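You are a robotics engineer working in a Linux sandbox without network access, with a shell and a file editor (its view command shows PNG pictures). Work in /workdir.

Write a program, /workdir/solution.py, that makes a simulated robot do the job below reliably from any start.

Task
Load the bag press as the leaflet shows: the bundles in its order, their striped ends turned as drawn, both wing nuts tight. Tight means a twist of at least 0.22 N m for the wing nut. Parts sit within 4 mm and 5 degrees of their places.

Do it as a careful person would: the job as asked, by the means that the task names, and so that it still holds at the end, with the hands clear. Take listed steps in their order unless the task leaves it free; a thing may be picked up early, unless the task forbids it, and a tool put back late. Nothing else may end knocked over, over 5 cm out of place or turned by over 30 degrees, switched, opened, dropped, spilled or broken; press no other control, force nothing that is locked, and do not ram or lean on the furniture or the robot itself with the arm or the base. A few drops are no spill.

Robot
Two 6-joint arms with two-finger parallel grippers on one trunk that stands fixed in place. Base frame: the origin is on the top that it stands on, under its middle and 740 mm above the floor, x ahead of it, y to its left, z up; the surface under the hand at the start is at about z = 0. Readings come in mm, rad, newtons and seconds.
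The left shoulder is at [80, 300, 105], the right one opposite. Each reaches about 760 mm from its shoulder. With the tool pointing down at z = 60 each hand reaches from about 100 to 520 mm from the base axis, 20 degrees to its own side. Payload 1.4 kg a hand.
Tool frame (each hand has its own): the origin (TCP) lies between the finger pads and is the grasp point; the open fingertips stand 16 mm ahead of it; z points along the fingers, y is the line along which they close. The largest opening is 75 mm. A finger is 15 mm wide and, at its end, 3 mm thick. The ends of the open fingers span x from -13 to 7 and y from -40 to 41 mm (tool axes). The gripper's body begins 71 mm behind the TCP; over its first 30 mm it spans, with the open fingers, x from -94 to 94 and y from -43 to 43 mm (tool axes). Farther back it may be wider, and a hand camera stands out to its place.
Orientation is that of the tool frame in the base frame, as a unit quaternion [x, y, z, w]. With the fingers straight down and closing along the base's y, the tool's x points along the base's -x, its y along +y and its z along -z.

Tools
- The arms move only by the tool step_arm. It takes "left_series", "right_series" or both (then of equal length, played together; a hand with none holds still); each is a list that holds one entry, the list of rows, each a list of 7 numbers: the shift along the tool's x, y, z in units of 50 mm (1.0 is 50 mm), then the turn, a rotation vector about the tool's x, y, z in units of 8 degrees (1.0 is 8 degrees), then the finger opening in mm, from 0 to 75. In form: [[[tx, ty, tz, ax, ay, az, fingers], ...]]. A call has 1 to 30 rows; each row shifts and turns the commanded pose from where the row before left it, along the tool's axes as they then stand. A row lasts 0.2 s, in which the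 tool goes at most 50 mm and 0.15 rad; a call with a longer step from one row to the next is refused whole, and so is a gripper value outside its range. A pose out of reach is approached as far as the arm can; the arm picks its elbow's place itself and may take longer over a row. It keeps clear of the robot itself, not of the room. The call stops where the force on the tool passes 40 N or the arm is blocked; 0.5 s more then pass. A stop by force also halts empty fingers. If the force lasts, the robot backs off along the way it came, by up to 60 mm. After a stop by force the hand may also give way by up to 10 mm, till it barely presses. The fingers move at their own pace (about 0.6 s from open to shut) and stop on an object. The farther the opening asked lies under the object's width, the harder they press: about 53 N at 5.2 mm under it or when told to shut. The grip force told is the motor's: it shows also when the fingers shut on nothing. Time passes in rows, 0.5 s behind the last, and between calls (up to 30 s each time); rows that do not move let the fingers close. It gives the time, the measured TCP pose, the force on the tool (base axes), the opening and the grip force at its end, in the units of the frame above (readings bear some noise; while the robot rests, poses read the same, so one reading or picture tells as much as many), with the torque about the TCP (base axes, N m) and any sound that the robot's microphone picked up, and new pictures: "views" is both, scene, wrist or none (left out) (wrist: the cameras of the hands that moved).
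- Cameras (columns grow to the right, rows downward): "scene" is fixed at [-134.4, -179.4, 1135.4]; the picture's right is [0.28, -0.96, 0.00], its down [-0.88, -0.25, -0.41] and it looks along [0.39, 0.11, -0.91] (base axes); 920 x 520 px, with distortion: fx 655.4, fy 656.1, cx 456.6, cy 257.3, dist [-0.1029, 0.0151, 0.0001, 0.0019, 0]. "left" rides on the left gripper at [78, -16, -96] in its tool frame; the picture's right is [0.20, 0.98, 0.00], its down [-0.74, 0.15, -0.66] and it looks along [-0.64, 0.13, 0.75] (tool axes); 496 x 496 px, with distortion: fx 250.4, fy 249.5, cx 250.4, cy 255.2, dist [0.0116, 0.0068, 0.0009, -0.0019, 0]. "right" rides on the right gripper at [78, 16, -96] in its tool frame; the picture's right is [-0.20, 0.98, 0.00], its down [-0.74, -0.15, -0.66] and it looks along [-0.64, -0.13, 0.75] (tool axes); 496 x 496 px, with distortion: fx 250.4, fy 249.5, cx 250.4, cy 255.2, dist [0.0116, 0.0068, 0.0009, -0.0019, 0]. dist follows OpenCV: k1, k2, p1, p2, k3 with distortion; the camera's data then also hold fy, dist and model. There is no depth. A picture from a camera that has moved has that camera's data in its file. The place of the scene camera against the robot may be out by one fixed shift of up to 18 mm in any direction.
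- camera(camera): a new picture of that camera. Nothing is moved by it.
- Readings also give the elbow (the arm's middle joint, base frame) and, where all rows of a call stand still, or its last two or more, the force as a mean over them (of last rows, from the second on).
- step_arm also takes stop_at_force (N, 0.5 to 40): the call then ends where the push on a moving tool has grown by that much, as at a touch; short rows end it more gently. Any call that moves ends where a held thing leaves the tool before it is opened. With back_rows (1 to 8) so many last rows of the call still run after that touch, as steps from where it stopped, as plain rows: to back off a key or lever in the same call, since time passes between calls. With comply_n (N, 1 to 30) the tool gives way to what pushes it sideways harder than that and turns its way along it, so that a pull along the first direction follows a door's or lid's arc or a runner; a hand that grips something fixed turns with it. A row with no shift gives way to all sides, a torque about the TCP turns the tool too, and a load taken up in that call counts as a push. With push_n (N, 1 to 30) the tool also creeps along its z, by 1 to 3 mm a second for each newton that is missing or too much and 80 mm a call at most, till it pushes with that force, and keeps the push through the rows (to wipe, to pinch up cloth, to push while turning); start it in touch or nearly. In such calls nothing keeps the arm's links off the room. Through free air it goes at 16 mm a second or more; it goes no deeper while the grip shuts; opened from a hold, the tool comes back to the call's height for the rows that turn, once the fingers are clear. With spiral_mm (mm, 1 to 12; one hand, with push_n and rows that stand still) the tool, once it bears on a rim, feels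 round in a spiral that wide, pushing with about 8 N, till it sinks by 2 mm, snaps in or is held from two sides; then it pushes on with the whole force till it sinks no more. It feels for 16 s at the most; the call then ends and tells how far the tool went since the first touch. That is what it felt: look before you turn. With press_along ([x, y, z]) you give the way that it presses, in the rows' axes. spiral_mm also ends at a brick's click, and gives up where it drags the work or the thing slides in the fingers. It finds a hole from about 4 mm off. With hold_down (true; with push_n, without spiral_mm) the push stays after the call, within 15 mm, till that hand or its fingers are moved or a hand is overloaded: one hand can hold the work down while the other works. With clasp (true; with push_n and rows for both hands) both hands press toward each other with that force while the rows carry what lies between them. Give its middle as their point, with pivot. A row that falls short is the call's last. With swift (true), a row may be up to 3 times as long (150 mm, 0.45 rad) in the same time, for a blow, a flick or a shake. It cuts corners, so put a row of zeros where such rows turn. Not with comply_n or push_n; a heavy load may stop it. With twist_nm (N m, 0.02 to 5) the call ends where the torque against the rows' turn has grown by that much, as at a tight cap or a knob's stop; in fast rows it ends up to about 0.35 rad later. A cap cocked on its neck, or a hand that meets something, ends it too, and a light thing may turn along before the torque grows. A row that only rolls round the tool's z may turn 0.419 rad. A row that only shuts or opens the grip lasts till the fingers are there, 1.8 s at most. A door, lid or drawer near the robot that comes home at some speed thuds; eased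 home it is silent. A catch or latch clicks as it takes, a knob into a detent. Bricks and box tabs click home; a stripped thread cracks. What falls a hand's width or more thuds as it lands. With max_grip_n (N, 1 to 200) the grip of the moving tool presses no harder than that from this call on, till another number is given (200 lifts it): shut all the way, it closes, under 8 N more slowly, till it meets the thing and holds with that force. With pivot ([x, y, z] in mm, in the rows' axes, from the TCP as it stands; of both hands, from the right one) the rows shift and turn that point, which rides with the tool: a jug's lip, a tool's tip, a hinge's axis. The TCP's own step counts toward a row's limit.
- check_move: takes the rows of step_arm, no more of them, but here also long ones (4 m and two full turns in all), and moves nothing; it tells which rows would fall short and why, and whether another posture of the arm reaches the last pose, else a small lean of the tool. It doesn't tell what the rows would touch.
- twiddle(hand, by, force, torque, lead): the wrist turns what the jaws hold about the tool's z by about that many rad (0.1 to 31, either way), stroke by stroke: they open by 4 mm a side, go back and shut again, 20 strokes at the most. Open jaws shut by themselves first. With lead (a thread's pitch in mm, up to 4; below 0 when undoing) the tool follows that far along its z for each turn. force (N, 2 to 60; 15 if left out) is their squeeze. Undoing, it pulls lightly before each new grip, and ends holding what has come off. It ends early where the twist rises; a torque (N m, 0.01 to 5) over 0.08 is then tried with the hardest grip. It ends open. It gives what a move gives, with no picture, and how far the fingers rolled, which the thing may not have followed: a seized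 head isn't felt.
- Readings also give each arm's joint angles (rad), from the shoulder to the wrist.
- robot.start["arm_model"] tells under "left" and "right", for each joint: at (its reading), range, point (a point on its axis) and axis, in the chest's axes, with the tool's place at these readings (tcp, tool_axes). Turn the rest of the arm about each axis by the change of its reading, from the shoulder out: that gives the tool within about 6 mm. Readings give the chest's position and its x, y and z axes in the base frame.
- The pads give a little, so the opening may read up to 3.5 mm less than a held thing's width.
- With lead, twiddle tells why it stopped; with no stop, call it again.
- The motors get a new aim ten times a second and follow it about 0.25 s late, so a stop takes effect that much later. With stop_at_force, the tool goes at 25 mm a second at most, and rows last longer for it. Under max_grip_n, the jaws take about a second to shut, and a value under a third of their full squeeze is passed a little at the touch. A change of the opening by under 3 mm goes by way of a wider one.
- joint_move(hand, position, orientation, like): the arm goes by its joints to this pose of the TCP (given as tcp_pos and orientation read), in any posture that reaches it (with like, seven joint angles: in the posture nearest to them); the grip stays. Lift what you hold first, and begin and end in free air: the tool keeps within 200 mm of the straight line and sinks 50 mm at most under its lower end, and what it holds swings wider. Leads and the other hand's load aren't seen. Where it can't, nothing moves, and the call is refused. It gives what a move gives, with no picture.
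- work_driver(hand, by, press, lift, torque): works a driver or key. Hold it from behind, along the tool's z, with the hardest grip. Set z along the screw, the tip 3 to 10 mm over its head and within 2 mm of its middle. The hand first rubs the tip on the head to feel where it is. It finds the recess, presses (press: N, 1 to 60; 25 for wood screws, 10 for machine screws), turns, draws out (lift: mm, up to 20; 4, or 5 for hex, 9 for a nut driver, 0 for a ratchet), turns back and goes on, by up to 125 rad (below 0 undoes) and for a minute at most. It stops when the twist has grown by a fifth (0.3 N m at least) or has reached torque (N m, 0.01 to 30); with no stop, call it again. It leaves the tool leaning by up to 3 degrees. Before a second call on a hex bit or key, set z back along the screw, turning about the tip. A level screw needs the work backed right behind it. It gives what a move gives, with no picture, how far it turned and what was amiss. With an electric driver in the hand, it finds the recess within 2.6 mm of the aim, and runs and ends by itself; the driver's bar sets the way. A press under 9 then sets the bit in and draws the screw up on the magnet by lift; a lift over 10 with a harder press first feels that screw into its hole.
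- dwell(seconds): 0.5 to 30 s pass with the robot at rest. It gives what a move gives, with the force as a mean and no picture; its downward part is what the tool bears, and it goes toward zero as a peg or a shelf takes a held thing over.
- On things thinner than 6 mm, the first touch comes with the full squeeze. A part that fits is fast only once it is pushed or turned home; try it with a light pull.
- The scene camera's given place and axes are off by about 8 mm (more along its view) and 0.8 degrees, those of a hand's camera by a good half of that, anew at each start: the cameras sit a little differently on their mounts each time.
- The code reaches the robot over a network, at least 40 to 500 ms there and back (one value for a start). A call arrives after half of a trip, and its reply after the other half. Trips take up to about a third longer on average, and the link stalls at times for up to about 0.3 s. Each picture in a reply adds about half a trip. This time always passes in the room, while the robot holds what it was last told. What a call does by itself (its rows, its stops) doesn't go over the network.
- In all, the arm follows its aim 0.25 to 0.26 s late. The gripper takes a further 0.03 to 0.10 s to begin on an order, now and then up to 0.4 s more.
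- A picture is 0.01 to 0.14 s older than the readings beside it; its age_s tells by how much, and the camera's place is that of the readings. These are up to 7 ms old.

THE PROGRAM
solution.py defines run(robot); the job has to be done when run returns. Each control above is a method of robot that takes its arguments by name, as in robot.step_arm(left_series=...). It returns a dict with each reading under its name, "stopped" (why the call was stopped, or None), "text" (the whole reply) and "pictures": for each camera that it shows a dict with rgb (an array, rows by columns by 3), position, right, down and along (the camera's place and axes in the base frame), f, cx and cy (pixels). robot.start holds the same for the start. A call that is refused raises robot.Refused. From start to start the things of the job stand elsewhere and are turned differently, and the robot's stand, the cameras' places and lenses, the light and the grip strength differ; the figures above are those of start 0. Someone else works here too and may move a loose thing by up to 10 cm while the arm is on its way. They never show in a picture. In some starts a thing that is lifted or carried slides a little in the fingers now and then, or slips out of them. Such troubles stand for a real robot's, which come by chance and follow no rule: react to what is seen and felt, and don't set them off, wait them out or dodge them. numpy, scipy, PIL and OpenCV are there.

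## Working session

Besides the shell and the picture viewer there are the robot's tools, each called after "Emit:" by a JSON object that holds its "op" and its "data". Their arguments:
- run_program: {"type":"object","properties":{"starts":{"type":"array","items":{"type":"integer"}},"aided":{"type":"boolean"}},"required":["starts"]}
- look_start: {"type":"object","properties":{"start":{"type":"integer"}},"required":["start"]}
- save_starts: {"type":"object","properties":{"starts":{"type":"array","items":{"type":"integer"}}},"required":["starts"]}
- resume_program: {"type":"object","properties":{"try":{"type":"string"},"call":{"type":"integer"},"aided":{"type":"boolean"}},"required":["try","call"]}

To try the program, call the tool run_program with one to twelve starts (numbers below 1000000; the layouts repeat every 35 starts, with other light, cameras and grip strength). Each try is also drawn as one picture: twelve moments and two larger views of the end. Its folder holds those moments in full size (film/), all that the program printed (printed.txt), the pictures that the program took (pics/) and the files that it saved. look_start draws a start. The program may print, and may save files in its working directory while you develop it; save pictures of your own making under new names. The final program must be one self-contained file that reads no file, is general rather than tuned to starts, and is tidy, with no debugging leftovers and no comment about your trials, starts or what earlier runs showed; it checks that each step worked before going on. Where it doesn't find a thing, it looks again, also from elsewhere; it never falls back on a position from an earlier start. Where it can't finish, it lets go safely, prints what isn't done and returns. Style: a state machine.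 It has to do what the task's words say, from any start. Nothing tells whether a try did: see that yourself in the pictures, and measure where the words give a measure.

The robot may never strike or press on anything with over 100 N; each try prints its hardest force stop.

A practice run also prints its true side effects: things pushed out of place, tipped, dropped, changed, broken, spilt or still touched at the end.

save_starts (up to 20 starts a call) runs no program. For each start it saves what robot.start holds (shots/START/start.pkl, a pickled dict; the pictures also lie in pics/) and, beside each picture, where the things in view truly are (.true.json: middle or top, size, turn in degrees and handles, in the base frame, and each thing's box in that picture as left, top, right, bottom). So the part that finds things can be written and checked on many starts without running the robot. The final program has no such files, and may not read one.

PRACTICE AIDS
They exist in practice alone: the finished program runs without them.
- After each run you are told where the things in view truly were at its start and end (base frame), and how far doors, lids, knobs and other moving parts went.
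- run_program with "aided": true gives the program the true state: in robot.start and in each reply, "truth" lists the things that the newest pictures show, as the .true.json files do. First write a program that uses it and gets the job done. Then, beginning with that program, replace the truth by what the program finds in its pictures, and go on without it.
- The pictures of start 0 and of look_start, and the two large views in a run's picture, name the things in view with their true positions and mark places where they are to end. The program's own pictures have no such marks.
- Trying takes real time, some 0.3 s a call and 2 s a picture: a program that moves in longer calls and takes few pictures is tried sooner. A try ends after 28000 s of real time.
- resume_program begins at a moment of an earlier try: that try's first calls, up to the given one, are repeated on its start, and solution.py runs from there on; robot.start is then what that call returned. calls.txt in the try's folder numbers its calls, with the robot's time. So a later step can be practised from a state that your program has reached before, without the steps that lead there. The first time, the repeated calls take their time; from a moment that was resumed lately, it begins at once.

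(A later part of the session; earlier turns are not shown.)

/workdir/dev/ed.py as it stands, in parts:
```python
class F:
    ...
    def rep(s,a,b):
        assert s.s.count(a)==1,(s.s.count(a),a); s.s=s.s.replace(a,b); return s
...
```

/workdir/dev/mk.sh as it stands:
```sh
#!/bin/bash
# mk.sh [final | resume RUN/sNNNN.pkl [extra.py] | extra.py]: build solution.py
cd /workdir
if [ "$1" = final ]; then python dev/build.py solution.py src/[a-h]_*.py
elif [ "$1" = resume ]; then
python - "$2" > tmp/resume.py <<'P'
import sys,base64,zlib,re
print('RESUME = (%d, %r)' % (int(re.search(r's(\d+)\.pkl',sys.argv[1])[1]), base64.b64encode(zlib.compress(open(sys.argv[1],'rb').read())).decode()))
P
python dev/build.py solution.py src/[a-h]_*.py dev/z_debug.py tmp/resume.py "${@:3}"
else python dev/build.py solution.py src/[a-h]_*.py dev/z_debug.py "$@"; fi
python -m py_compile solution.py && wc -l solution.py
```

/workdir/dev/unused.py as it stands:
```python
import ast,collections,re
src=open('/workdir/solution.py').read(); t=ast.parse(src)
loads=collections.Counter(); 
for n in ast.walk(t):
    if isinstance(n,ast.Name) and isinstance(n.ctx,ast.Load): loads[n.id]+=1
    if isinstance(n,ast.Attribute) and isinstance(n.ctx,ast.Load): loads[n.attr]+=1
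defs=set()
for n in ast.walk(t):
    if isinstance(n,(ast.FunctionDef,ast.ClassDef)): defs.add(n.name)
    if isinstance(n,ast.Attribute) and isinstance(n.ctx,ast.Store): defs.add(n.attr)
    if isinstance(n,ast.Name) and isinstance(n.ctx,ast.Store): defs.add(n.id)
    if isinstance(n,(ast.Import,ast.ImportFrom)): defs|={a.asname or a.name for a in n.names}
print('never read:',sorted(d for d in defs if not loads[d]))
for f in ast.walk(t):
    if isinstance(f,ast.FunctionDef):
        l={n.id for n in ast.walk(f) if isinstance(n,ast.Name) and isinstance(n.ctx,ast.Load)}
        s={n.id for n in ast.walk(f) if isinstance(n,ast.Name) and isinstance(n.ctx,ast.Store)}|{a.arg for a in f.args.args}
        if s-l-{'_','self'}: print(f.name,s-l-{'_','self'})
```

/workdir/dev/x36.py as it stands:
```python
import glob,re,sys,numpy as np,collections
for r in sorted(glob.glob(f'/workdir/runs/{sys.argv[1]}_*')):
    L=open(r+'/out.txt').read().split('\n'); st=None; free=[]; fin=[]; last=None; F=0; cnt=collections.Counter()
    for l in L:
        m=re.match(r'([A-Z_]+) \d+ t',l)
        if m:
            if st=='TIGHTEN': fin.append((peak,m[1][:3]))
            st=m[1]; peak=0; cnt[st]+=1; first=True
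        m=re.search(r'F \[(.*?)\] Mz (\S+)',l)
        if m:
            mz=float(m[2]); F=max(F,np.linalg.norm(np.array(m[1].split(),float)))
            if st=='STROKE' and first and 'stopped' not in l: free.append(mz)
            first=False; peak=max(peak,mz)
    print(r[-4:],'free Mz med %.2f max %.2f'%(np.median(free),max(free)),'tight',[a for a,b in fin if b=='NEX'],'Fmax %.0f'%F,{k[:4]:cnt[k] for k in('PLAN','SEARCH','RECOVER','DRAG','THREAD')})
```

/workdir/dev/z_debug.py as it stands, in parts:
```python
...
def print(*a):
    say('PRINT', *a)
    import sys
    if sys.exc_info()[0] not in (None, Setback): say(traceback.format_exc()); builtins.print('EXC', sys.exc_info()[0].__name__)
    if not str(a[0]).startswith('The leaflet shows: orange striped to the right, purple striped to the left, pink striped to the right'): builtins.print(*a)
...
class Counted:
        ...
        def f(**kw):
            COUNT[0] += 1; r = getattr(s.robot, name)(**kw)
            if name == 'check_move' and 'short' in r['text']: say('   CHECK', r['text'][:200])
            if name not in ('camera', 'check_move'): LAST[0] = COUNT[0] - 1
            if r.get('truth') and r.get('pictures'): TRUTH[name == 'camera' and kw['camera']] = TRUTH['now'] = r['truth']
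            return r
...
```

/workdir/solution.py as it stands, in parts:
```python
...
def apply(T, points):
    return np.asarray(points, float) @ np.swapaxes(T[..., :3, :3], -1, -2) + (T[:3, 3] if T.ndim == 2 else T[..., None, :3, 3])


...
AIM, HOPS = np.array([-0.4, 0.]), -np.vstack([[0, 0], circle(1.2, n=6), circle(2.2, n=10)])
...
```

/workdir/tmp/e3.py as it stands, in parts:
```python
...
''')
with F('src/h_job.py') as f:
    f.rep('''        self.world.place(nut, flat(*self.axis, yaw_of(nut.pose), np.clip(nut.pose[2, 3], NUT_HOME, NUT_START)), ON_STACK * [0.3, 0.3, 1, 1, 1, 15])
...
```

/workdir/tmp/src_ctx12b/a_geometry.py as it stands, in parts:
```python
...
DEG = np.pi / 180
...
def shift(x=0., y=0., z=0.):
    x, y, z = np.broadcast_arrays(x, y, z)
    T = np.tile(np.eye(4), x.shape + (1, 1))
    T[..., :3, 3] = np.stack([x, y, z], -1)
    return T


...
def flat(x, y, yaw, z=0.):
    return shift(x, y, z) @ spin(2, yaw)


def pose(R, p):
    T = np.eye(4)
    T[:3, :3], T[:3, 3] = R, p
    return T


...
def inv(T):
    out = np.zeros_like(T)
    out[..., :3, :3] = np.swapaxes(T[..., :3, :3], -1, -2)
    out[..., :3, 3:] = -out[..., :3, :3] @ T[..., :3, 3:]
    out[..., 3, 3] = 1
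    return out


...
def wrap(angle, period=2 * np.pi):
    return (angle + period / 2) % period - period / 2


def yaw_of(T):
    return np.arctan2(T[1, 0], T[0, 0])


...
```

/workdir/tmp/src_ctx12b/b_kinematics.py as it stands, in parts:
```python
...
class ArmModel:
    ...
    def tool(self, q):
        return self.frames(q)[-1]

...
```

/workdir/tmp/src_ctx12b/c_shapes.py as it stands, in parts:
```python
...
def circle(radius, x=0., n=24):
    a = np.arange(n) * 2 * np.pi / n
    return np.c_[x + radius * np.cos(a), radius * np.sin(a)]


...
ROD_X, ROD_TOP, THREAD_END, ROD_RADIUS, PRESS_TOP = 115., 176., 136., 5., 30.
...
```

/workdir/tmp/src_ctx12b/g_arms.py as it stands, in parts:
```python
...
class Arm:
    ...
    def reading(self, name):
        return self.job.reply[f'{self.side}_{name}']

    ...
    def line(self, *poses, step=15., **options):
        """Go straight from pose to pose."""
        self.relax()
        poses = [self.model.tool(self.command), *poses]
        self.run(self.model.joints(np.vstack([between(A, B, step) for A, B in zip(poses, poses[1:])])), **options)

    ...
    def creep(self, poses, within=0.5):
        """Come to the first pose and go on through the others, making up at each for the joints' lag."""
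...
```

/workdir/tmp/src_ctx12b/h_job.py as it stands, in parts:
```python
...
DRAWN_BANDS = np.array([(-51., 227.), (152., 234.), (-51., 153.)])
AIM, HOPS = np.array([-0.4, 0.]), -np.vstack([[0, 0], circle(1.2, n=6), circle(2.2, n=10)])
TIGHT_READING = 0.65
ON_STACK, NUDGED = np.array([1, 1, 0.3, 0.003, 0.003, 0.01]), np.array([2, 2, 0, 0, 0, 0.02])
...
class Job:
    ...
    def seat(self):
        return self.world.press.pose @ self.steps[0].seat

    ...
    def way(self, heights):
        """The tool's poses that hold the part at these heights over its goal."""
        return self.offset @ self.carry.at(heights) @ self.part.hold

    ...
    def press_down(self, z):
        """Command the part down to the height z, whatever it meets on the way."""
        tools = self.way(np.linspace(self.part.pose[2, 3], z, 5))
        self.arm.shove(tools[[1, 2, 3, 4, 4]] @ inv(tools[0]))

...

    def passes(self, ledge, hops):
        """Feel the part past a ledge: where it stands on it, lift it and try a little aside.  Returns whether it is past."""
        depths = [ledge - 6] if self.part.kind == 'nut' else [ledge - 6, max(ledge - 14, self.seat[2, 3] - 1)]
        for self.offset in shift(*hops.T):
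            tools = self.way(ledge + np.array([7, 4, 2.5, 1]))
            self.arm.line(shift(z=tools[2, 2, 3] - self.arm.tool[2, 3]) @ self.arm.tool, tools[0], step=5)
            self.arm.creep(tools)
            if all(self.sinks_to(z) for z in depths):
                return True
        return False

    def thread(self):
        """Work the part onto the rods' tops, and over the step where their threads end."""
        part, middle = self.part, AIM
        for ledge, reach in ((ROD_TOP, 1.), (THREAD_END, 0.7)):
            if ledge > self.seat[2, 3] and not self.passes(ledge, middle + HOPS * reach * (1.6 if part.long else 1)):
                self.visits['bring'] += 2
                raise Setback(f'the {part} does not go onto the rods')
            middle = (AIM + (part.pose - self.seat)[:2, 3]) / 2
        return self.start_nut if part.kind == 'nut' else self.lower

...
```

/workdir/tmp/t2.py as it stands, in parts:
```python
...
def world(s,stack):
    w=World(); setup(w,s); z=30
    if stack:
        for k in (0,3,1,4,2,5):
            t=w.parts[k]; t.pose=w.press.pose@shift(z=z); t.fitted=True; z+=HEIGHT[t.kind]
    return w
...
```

```bash
cd /workdir; grep -n "^[A-Z_]* [0-9]\|find\|PRINT\|carry" runs/051_start3040/out.txt | grep -v "EXAMINE\|PLAN\|DESCEND\|LOWER" | sed 's/ t [0-9.]* cpu [0-9]*//; s/  */ /g' | grep -B7 -A62 -m1 "does not go" | cut -c1-140
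```

```text
99:INSPECT 91 orange bundle [316.9 -1.5 29.8] rel [-0.6 0. 29.8 -0. 0.2 0.1]
103:NEXT_STEP 94 orange bundle [317.1 -1.2 29.8] rel [-0.8 0.2 29.7 -0. 0.1 0.3]
106:APPROACH 94 board [ 360.4 -235.2 0. ] rel [233.5 42. -0. 0. 0. 88.9]
107: carry right True [-53.2 0. -19.1 0. -35.8 0. ] [316.9 -2. 50. ] roll -0
122:TAKE 108 board [ 361.8 -234.3 0. ] rel [232.5 43.4 -0. 0. 0. 88.7]
127:BRING 112 board [ 361.3 -233.3 53.2] rel [231.6 42.9 53.1 -0.2 0.2 89. ]
134:THREAD 118 board [314.5 -2.4 181.1] rel [ 0.4 -2.3 181.1 -1.2 0.6 178.6]
425:PRINT Setback in thread: the board does not go onto the rods
426:RECOVER 402 board [316.1 -0.1 134.9] rel [ -1.8 -0.8 134.9 0.3 -1. 178.9]
428:BRING 404 board [316. 0.1 175.4] rel [ -2. -0.9 175.3 0.5 -0.4 -179. ]
432: find board 2 [ 444. -335.1]
436:RELEASE 409 board [ 361.8 -236.8 -0.3] rel [235.2 43.1 -0.3 -0.7 -0.4 88.9]
441:SEARCH 413 
444: find board 1 [ 357.8 -235. ]
447:APPROACH 415 board [ 357.8 -235. -0. ] rel [233. 39.1 -0. -0. 0. 88.8]
448: carry right True [-53.2 0. -19.1 0. -35.8 0. ] [316.9 -2.4 50. ] roll -0
460:TAKE 426 board [ 360. -236.2 -0. ] rel [234.2 41.5 -0. -0. 0. 88.8]
463:PRINT Setback in take: stopped in row 5 (right hand): the held thing left the tool; the commanded pose is now the measured one
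464:RECOVER 428 board [ 360.6 -238.4 52.6] rel [236.4 42. 52.6 -0. -0. 88.7]
467:SEARCH 431 
470: find board 1 [ 357. -237.6]
473:APPROACH 433 board [ 357. -237.6 -0. ] rel [235.6 38.4 -0. -0. 0. 88.7]
474: carry right True [-53.2 0. -19.1 0. -35.8 0. ] [316.9 -2.3 50. ] roll -0
486:TAKE 444 board [ 358.9 -237.2 0. ] rel [235.2 40.4 -0. -0. 0. 88.6]
491:BRING 448 board [ 358.5 -238.2 54.2] rel [236.2 39.9 54.1 0.2 -0.1 88.4]
498:THREAD 454 board [314.5 -3.7 179.5] rel [ 1.4 -2.3 179.5 1.3 0.1 -179. ]
729:PRINT Setback in thread: the board does not go onto the rods
730:RECOVER 675 board [316. -0.5 130.5] rel [ -1.8 -1. 130.5 -2.9 0.1 -178.9]
732:BRING 677 board [313.9 -0.6 176.4] rel [ -1.8 -3.1 176.3 -0.4 -1.3 -178.4]
734:PRINT Setback in bring: the arm fell short
735:RECOVER 678 board [ 336. -261.6 64.1] rel [259.5 17.1 64.1 -6.3 -1. 87.2]
737:BRING 680 board [ 335.9 -261.7 63.9] rel [259.6 17. 63.9 -6.3 -1. 87.2]
745:RELEASE 685 board [ 361.3 -236.8 -1.3] rel [234.8 42.6 -1.4 0.2 -0.4 88.9]
750:SEARCH 689 
753: find board 1 [ 356.4 -238.2]
756:APPROACH 691 board [ 356.4 -238.2 -0. ] rel [236.2 37.6 -0. -0. 0. 89.2]
757: carry right True [-53.2 0. -19.1 0. -35.8 0. ] [317. -2.3 50. ] roll -0
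769:TAKE 702 board [ 359.3 -236.6 -0. ] rel [234.6 40.5 -0. -0. 0. 89. ]
774:BRING 706 board [ 359.5 -236.7 52.7] rel [234.7 40.7 52.6 0.1 0.1 88.9]
781:THREAD 712 board [316.9 -4.1 183.4] rel [ 1.8 -0.1 183.4 -0.6 -0.5 178.6]
1041:PRINT Setback in thread: the board does not go onto the rods
1042:RECOVER 964 board [315.2 -0.4 135.5] rel [ -1.9 -1.8 135.5 0.8 -1.9 179. ]
1044:BRING 966 board [315.1 -1. 171.9] rel [ -1.3 -1.9 171.9 -1.1 0.7 178.9]
1046:PRINT Setback in bring: the arm fell short
1047:RECOVER 967 board [ 335.2 -255.1 58.6] rel [252.9 16.2 58.6 -6.4 1.6 89. ]
1049:BRING 969 board [ 335.1 -255.2 58.3] rel [253. 16.1 58.3 -6.4 1.6 89. ]
1053: find board 2 [ 444.4 -335.6]
1057:RELEASE 974 board [ 360.9 -235.1 -1. ] rel [233.2 42.1 -1.1 0.1 0.1 89.2]
1062:SEARCH 978 
1065: find board 1 [ 355.6 -236.8]
1068:APPROACH 980 board [ 355.6 -236.8 -0. ] rel [235. 36.8 -0. -0. 0. 89.2]
1069: carry right True [-53.2 0. -19.1 0. -35.8 0. ] [317.1 -2.2 50. ] roll -0
1081:TAKE 991 board [ 358.3 -235.4 -0. ] rel [233.5 39.4 -0. -0. 0. 89.1]
1086:BRING 995 board [ 357.8 -237.5 51.8] rel [235.7 39. 51.7 -0.1 0.1 88.6]
1093:THREAD 1001 board [317.3 -4. 180.6] rel [ 1.8 0.3 180.5 -1. 0.8 178.7]
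1208:RELEASE 1112 board [318.5 -1.4 50.3] rel [ -0.7 1.5 50.3 -0.1 -0.2 179. ]
1213:INSPECT 1116 board [317.6 -2.2 49.9] rel [ 0.3 0.6 49.9 -0.1 0. 179.1]
1214:NEXT_STEP 1116 board [317.6 -2.2 49.9] rel [ 0.3 0.6 49.9 -0.1 0. 179.1]
1217:APPROACH 1116 purple bundle [278.6 340.1 -0. ] rel [-342.4 -35.8 -0.1 0. 0. 147.7]
1218: carry left False [ -1. 0. -21. 0. 0. 0.] [390. 350. 0.] roll 0
1232:TAKE 1129 purple bundle [278.4 339.7 -0. ] rel [-341.9 -36. -0.1 0. 0. 147.9]
1237:BRING 1133 purple bundle [279.3 340.8 52.6] rel [-343. -35. 52.6 0.2 -0.2 147.9]
1244:RELEASE 1138 purple bundle [390.4 350.4 -0.7] rel [-351.7 76.2 -0.7 -0. -0.2 -10. ]
1251:APPROACH 1142 purple bundle [390.5 350.6 0. ] rel [-351.9 76.3 -0. -0. -0. -10. ]
1252: carry left True [ 53.2 0. -22.1 -55.3 -0. -170.3] [317. -1.9 59. ] roll 0
1264:TAKE 1153 purple bundle [390.7 350.6 -0. ] rel [-351.9 76.5 -0.1 0. 0.1 -9.8]
1269:BRING 1157 purple bundle [391.1 351.1 52.5] rel [-352.4 77. 52.5 0.2 0.4 -9.5]
1288:RELEASE 1174 purple bundle [317.3 -2.6 59.1] rel [ 0.7 0.3 59. -0. -0.2 178.9]
1293:INSPECT 1178 purple bundle [317.6 -2. 58.9] rel [ -0. 0.6 58.8 -0. -0. -179. ]
1297:NEXT_STEP 1181 purple bundle [317.9 -2.1 58.7] rel [ 0.1 1. 58.7 -0.1 0.1 178.9]
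```

```bash
cd /workdir && python dev/x36.py 051 | cut -c1-90; for r in 3023 3028 3035; do echo == $r; grep -n "^[A-Z_]* [0-9]\|find\|PRINT\|carry" runs/051_start$r/out.txt | grep -v "EXAMINE\|DESCEND\|LOWER" | sed 's/ t [0-9.]* cpu [0-9]*//; s/  */ /g; s/ rel .*//' | grep -B4 -A7 -m1 "Setback" | cut -c1-120; done
```

```text
3011 free Mz med 0.08 max 0.34 tight [0.74, 0.8, 0.89] Fmax 15 {'PLAN': 17, 'SEAR': 5, 'RE
3016 free Mz med 0.08 max 0.16 tight [0.67, 0.68, 0.67] Fmax 14 {'PLAN': 18, 'SEAR': 2, 'R
3018 free Mz med 0.09 max 0.16 tight [0.7, 0.74, 0.71] Fmax 12 {'PLAN': 12, 'SEAR': 0, 'RE
3022 free Mz med 0.07 max 0.12 tight [0.82, 0.67, 0.66] Fmax 11 {'PLAN': 14, 'SEAR': 0, 'R
3023 free Mz med 0.08 max 0.15 tight [0.8, 0.69, 0.97] Fmax 10 {'PLAN': 13, 'SEAR': 1, 'RE
3025 free Mz med 0.08 max 0.13 tight [0.72, 0.84, 0.67] Fmax 16 {'PLAN': 22, 'SEAR': 3, 'R
3028 free Mz med 0.07 max 0.13 tight [0.69, 0.9, 0.75] Fmax 14 {'PLAN': 14, 'SEAR': 1, 'RE
3031 free Mz med 0.07 max 0.14 tight [0.69, 0.88, 0.72] Fmax 12 {'PLAN': 15, 'SEAR': 0, 'R
3035 free Mz med 0.09 max 0.14 tight [0.91, 0.79, 0.69] Fmax 10 {'PLAN': 18, 'SEAR': 1, 'R
3040 free Mz med 0.07 max 0.13 tight [0.96, 0.65, 0.85] Fmax 24 {'PLAN': 18, 'SEAR': 5, 'R
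3041 free Mz med 0.09 max 0.14 tight [0.69, 0.73, 0.77] Fmax 13 {'PLAN': 16, 'SEAR': 0, 'R
3044 free Mz med 0.08 max 0.16 tight [0.87, 0.8, 0.74] Fmax 11 {'PLAN': 12, 'SEAR': 0, 'RE
== 3023
221:INSPECT 191 purple bundle [ 328.4 -194. 58.9]
225:NEXT_STEP 194 purple bundle [ 329. -194.3 58.8]
227:PLAN 194 
228:DRAG 194 board [678.3 249.3 0. ]
229:PRINT Setback in drag: no hand can fetch the board
230:RECOVER 194 board [678.3 249.3 0. ]
232:SEARCH 196 
235: find board 1 [ 179.1 -450.6]
237:PLAN 198 board [ 179.1 -450.6 -0. ]
238:APPROACH 198 board [ 179.1 -450.6 -0. ]
239: carry right True [ 54. 0. -19.3 -49.4 -0. -172.1] [ 328.8 -193.6 79. ] roll 0
252:TAKE 210 board [ 179.2 -450.9 -0. ]
== 3028
493:INSPECT 415 sleeve [ 331.4 -186.3 126. ]
494:NEXT_STEP 415 sleeve [ 331.4 -186.3 126. ]
496:PLAN 415 
497:DRAG 415 sleeve [658.7 292.5 0. ]
498:PRINT Setback in drag: no hand can fetch the sleeve
499:RECOVER 415 sleeve [658.7 292.5 0. ]
501:SEARCH 417 
504: find sleeve 1 None
507: find sleeve 1 None
510: find sleeve 1 None
515: find sleeve 1 None
519: find sleeve 1 None
== 3035
859:APPROACH 697 nut [455.1 66.2 0. ]
860: carry right True [ -1.2 8.2 -22.9 37.2 -32.4 92.2] [347.1 -9.5 172.1] roll -0
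875:TAKE 711 nut [455.7 66.7 0. ]
879:BRING 714 nut [454. 66.1 53.4]
881:PRINT Setback in bring: the arm fell short
882:RECOVER 715 nut [369.8 2.3 221.4]
884:BRING 717 nut [350.8 -9.1 211.6]
889:THREAD 721 nut [339.9 -9.9 183.3]
930:START_NUT 761 nut [346.5 -10.8 172.5]
935:INSPECT 765 nut [347. -9.5 171.8]
936:NEXT_STEP 765 nut [347. -9.5 171.8]
937:REACH_NUT 765 
```

```bash
cd /workdir && sed -n '134,215p' runs/051_start3040/out.txt | sed 's/  */ /g; s/ sd .*//; s/ Mz.*//; s/lag \[[^]]*\] //' | grep -v "scene" | cut -c1-130 | awk '/see/ || / 5 at/ || /THREAD/' | head -50; echo ...; sed -n '1093,1207p' runs/051_start3040/out.txt | sed 's/  */ /g; s/ sd .*//; s/ Mz.*//; s/lag \[[^]]*\] //' | grep -v "scene" | cut -c1-130 | awk '/see/ || / 5 at/' | tail -14; grep -n "^THREAD\|^LOWER\|Setback" runs/051_start3040/out.txt | sed 's/ t [0-9.]* cpu [0-9]*//; s/  */ /g' | cut -c1-110 | sed -n 8,40p
```

```text
THREAD 118 t 219.4 cpu 18 board [314.5 -2.4 181.1] rel [ 0.4 -2.3 181.1 -1.2 0.6 178.6]
 . 129 r 5 at [316.2 -1.6 174.4] F [2.6 2.5 7.3]
 see 130 right 4 boa(376,1.00,0.00) sle?(40,0.28,0.00) [-0.2 0. 0.7 0. 0.4 -0. ]
 . 142 r 5 at [313.9 -1.7 174.5] F [2.4 0.8 7.6]
 see 143 right 4 boa(373,1.00,0.00) sle?(29,0.00,0.00) [-0.3 0. 0.5 0. 0.4 -0. ]
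 . 155 r 5 at [315.5 -2. 174.2] F [2.4 1.6 9.5]
 see 156 right 4 boa(370,0.98,0.00) sle?(31,0.00,0.00) [-0.3 0. 0.7 0. 0.5 -0. ]
 . 168 r 5 at [317.9 -2. 174.7] F [ 3.1 2. 10. ]
 see 169 right 4 boa(376,0.98,0.00) sle?(39,0.23,0.00) [-0.3 0.1 0.3 0. 0.5 -0. ]
 . 181 r 5 at [318.2 -1.4 170.6] F [3.5 2.9 2.9]
 see 182 right 4 boa(380,1.00,0.00) sle?(32,0.00,0.00) [-0.1 0. 0. 0. 0.2 -0. ]
 . 184 r 5 at [317.7 -1. 162. ] F [4.4 3.4 2.7]
 see 185 right 5 boa(372,1.00,0.00) sle?(39,0.29,0.00) [-0. -0. 0. 0. 0. -0.]
 . 197 r 5 at [317.1 -1.6 133.8] F [0.9 0.1 9.6]
 see 198 right 6 pre?(96,0.00,0.00) boa(362,0.98,0.00) [-0.1 0. 0.5 0. 0.3 -0. ]
...
 see 1041 right 6 pre?(96,0.00,0.00) boa(363,1.00,0.00) [ 0. -0. 0. 0. 0. 0.]
 . 1053 r 5 at [314.7 -0.7 134.8] F [1.6 1.7 8.2]
 see 1054 right 5 pre?(96,0.00,0.00) boa(361,1.00,0.00) [-0.1 -0. 0.4 0. 0.2 0. ]
 . 1066 r 5 at [316.1 -1.8 133.9] F [ 1.2 2.4 11.3]
 see 1067 right 5 pre?(96,0.00,0.00) boa(359,0.97,0.00) [-0.1 -0. 0.5 0. 0.3 -0. ]
 . 1079 r 5 at [317. -2.6 134.1] F [1.2 4.6 9.6]
 see 1080 right 4 pre?(95,0.00,0.00) boa(369,0.98,0.00) sle?(46,0.41,0.00) [-0.1 0. -0. 0. 0. 0. ]
 . 1092 r 5 at [317.9 -2.3 135.1] F [1.8 2. 9.1]
 see 1093 right 6 pre?(96,0.00,0.00) boa(373,1.00,0.00) [ 0. -0. 0.3 0. 0.2 0. ]
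 . 1105 r 5 at [316.1 -0.1 130. ] F [5.2 3.4 1.1]
 see 1106 right 6 pre?(114,0.00,0.00) boa(364,1.00,0.00) [ 0. -0. -0. 0. 0.1 0. ]
 . 1108 r 5 at [316.2 -1.3 121.4] F [4.6 3.6 1.3]
 see 1109 right 6 pre?(147,0.00,0.00) boa(364,1.00,0.00) [ 0.1 -0. -0. 0. 0. 0. ]
 . 1112 r 5 at [318.5 -1.4 50.3] F [1.4 1.3 1.7]
734:PRINT Setback in bring: the arm fell short
742:LOWER 683 board [ 357.5 -238.6 52.5] rel [236.5 38.8 52.5 2.3 -2.6 88.9]
781:THREAD 712 board [316.9 -4.1 183.4] rel [ 1.8 -0.1 183.4 -0.6 -0.5 178.6]
1041:PRINT Setback in thread: the board does not go onto the rods
1046:PRINT Setback in bring: the arm fell short
1054:LOWER 972 board [ 358.8 -237.1 55.1] rel [235.2 40. 55.1 -0.1 -0.1 89.2]
1093:THREAD 1001 board [317.3 -4. 180.6] rel [ 1.8 0.3 180.5 -1. 0.8 178.7]
1205:LOWER 1110 board [315.9 -1.1 121.2] rel [ -1.1 -1.1 121.2 0.7 -0.5 -178.9]
1241:LOWER 1136 purple bundle [390.6 349.7 53.1] rel [-351. 76.3 53.1 0.1 -0.3 -9.9]
1274:LOWER 1161 purple bundle [318.7 -0.7 180.7] rel [ -1.2 1.8 180.6 -0.9 -0.3 -178.5]
1328:THREAD 1205 board [316.8 -0.4 182.8] rel [ -1.5 0. 182.8 -0.2 -0.4 179. ]
1564:PRINT Setback in thread: the board does not go onto the rods
1571:LOWER 1441 board [ 434.4 -349.3 59. ] rel [348.1 114.7 59. -2.8 -0.4 82.8]
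1613:THREAD 1473 board [315.4 -2.1 181.2] rel [ 0.2 -1.6 181.1 -0.5 -0.7 -0.2]
1705:LOWER 1563 board [317.2 -1.1 122. ] rel [ -0.8 0.3 121.9 -0.3 -0.8 -0.1]
1741:LOWER 1589 pink bundle [317. -0. 180.] rel [ -1.8 0.1 180. -0.3 0.7 0.6]
1789:THREAD 1627 beam [319.2 -6.3 184.3] rel [ 4.4 2.2 184.3 -1.2 -0.6 178.7]
1822:LOWER 1659 beam [316.2 -2.4 121.4] rel [ 0.5 -0.7 121.4 -0.2 -0.1 179. ]
1857:THREAD 1684 sleeve [315. 112.2 183.1] rel [-114. -1.1 183. 0.6 -0.2 -169.1]
1924:LOWER 1750 sleeve [315.2 113.1 125.6] rel [-114.9 -0.9 125.5 0.5 -0. -169.1]
1957:THREAD 1773 sleeve [ 316.3 -119.3 185.7] rel [117.5 -1.5 185.7 0.2 -0.2 99.6]
1977:LOWER 1792 sleeve [ 318.1 -117. 125.5] rel [115.2 0.2 125.4 0. -0.2 99.5]
2010:THREAD 1815 washer [314.7 111.7 182.3] rel [-113.5 -1.3 182.3 0. 0.1 69. ]
2023:LOWER 1827 washer [315.9 114.4 162.3] rel [-116.1 -0.1 162.3 0.1 -0. 69.9]
2058:THREAD 1852 washer [ 315.5 -119.5 181.3] rel [ 117.8 -2. 181.2 0.6 0.1 -159.5]
2073:LOWER 1866 washer [ 316.3 -117.7 161.4] rel [ 116. -1.2 161.4 -0. 0.1 -159.2]
2105:THREAD 1889 nut [315.6 112.9 184.3] rel [-114.5 -0.3 184.2 -0.1 0.3 -168.9]
2152:THREAD 1926 nut [ 315.6 -116.7 183.1] rel [115.1 -1.8 183. -0.8 0. 159.7]
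```

```bash
cd /workdir && cat > tmp/e4.py <<'EOF'
import sys; sys.path.insert(0,'dev')
from ed import F
with F('src/h_job.py') as f:
    f.rep('''AIM, HOPS = np.array([-0.4, 0.]), -np.vstack([[0, 0], circle(1.2, n=6), circle(2.2, n=10)])
''','''AIM, NEAR, FAR = np.array([-0.4, 0.]), -np.vstack([[0, 0], circle(1.2, n=6)]), -circle(2.2, n=10)
HOPS = np.array([(*aside, turn * DEG) for ring, turn in ((NEAR, 0), (FAR, 0), (NEAR, 0.4), (NEAR, -0.4)) for aside in ring])
''')
    f.rep('''    def passes(self, ledge, hops):
        """Feel the part past a ledge: where it stands on it, lift it and try a little aside.  Returns whether it is past."""
''','''    def passes(self, ledge, middle, reach):
        """Feel the part past a ledge: where it stands on it, lift it and try a little aside or turned.  Returns whether it is past."""
''')
    f.rep('''        for self.offset in shift(*hops.T):
''','''        centre = self.seat[:2, 3]
        for self.offset in flat(*(centre + middle + reach * HOPS[:, :2]).T, HOPS[:, 2]) @ shift(*-centre):
''')
    f.rep('''self.passes(ledge, middle + HOPS * reach * (1.6 if part.long else 1)):''','''self.passes(ledge, middle, reach * (1.6 if part.long else 1)):''')
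EOF
python tmp/e4.py; cat > dev/hop_test.py <<'EOF'

_passes = Job.passes
def passes(s, ledge, middle, reach):
    if ledge != THREAD_END: return _passes(s, ledge, middle, reach)
    centre = s.seat[:2, 3]; row = {}
    for aside in NEAR[[0, 1, 2, 3, 4, 5, 6]]:
        for turn in (0, .4, -.4):
            s.offset = flat(*(centre + middle + reach * aside), turn * DEG) @ shift(*-centre)
            tools = s.way(ledge + np.array([7, 4, 2.5, 1]))
            s.arm.line(shift(z=tools[2, 2, 3] - s.arm.tool[2, 3]) @ s.arm.tool, tools[0], step=5)
            s.arm.creep(tools); r = inv(s.world.press.pose) @ s.part.pose
            s.press_down(ledge - 6); z = s.part.pose[2, 3]
            builtins.print('turn', turn, 'at', r[:2, 3], 'yaw %.2f' % (wrap(yaw_of(r), np.pi) / DEG), 'z %.1f' % z, 'Fz', s.arm.reading('force')[2])
    raise SystemExit
Job.passes = passes
_r2 = run
def run(robot):
    try: _r2(robot)
    except SystemExit: pass
EOF
ls runs/051_start3040/s00*.pkl; bash dev/mk.sh resume runs/051_start3040/s0094.pkl dev/hop_test.py
```

```text
runs/051_start3040/s0053.pkl
runs/051_start3040/s0093.pkl
2178 solution.py
Traceback (most recent call last):
  File "<stdin>", line 2, in <module>
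FileNotFoundError: [Errno 2] No such file or directory: 'runs/051_start3040/s0094.pkl'
```

Emit:
{"op": "resume_program", "data": {"try": "051_start3040", "call": 94}}

```text
start 3040: the program ran to its end; ended at 1762 s after 619 calls; force stops 0; side effects: none; picture: runs/052_start3040/film.png
truly, at the start (base frame, mm): orange bundle middle [488.0, 243.0, 10.0], turned 81.0 degrees; press board middle [372.0, -233.0, 5.0], turned -1.0 degrees; purple bundle middle [295.0, 343.0, 10.0], turned 59.0 degrees; press board middle [453.0, -334.0, 5.0], turned -6.0 degrees; top beam middle [360.0, -477.0, 9.0], turned -26.0 degrees; spacer sleeve middle [267.0, 175.0, 15.0], turned -6.0 degrees; spacer sleeve middle [487.0, -28.0, 15.0], turned 24.0 degrees; thick washer middle [228.0, 98.0, 4.0], turned -161.0 degrees; thick washer middle [153.0, -68.0, 4.0], turned 52.0 degrees; wing nut middle [226.0, -1.0, 13.0], turned -118.0 degrees; wing nut middle [419.0, 6.0, 13.0], turned 114.0 degrees; blotting paper ream middle [650.0, 440.0, 15.0], turned -88.0 degrees; leaflet middle [653.0, 13.0, 133.0], turned -93.0 degrees
truly, at the end (base frame, mm): orange bundle middle [330.0, 1.0, 40.0], turned -90.0 degrees; press board middle [372.0, -233.0, 5.0], turned -1.0 degrees; purple bundle middle [295.0, 343.0, 10.0], turned 59.0 degrees; press board middle [453.0, -334.0, 5.0], turned -6.0 degrees; pink bundle middle [273.0, 514.0, 10.0], turned 25.0 degrees; top beam middle [360.0, -477.0, 9.0], turned -26.0 degrees; spacer sleeve middle [267.0, 175.0, 15.0], turned -6.0 degrees; spacer sleeve middle [487.0, -28.0, 15.0], turned 24.0 degrees; thick washer middle [228.0, 98.0, 4.0], turned -161.0 degrees; wing nut middle [226.0, -1.0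, 13.0], turned -118.0 degrees; wing nut middle [419.0, 6.0, 13.0], turned 114.0 degrees
The leaflet shows: orange striped to the right, purple striped to the left, pink striped to the right
Not done: fit the orange bundle, fit the board, fit the purple bundle, fit the board, fit the pink bundle, fit the beam, fit the left sleeve, fit the right sleeve, fit the left washer, fit the right washer, fit the left nut, fit the right nut, tighten the nuts
t 1761.8 cpu 51
```

```bash
cd /workdir && export OMP_NUM_THREADS=1 && bash dev/mk.sh final && python dev/unused.py && python - <<'EOF'
import sys; sys.path.insert(0,'/workdir')
from solution import *
old=-np.vstack([[0, 0], circle(1.2, n=6), circle(2.2, n=10)]); c=np.array([317.,-2]); m=AIM
new=flat(*(c+m+1.12*HOPS[:,:2]).T,HOPS[:,2])@shift(*-c)
print(len(new), abs(new[:17]-shift(*(m+old*1.12).T)).max(), apply(new[17],[317,-2,0]), apply(new[24],[317,113,0]))
EOF
timeout 40 python dev/fake.py 30 | cut -c1-120; grep -c -i "pickle\|open(\|dbg\|truth" solution.py; for r in runs/051_*; do echo ${r: -4} $(stat -c %y $r/w0001.pkl | cut -c12-16) $(stat -c %y $r/film.png | cut -c12-16); done | tr '\n' ';'; cp solution.py tmp/solution_final.py
```

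```text
2053 solution.py
never read: ['_', '__init__', '__str__']
low_down {'sights'}
slanting {'tools'}
31 4.8405723873656825e-14 [316.6  -2.    0. ] [317.40284493 112.99719753   0.        ]
30 v4/4  L R lL R L R L R L R R R n18 n18 .  t1076 cpu8 (9.1, 'lower', 'orange bundle')
0
3011 11:25 00:00;3016 11:26 00:00;3018 11:25 00:00;3022 11:25 00:00;3023 11:25 00:00;3025 11:25 00:00;3028 11:25 00:00;3031 11:25 00:00;3035 11:25 00:00;3040 11:25 00:00;3041 11:25 00:00;3044 11:26 00:00;
```

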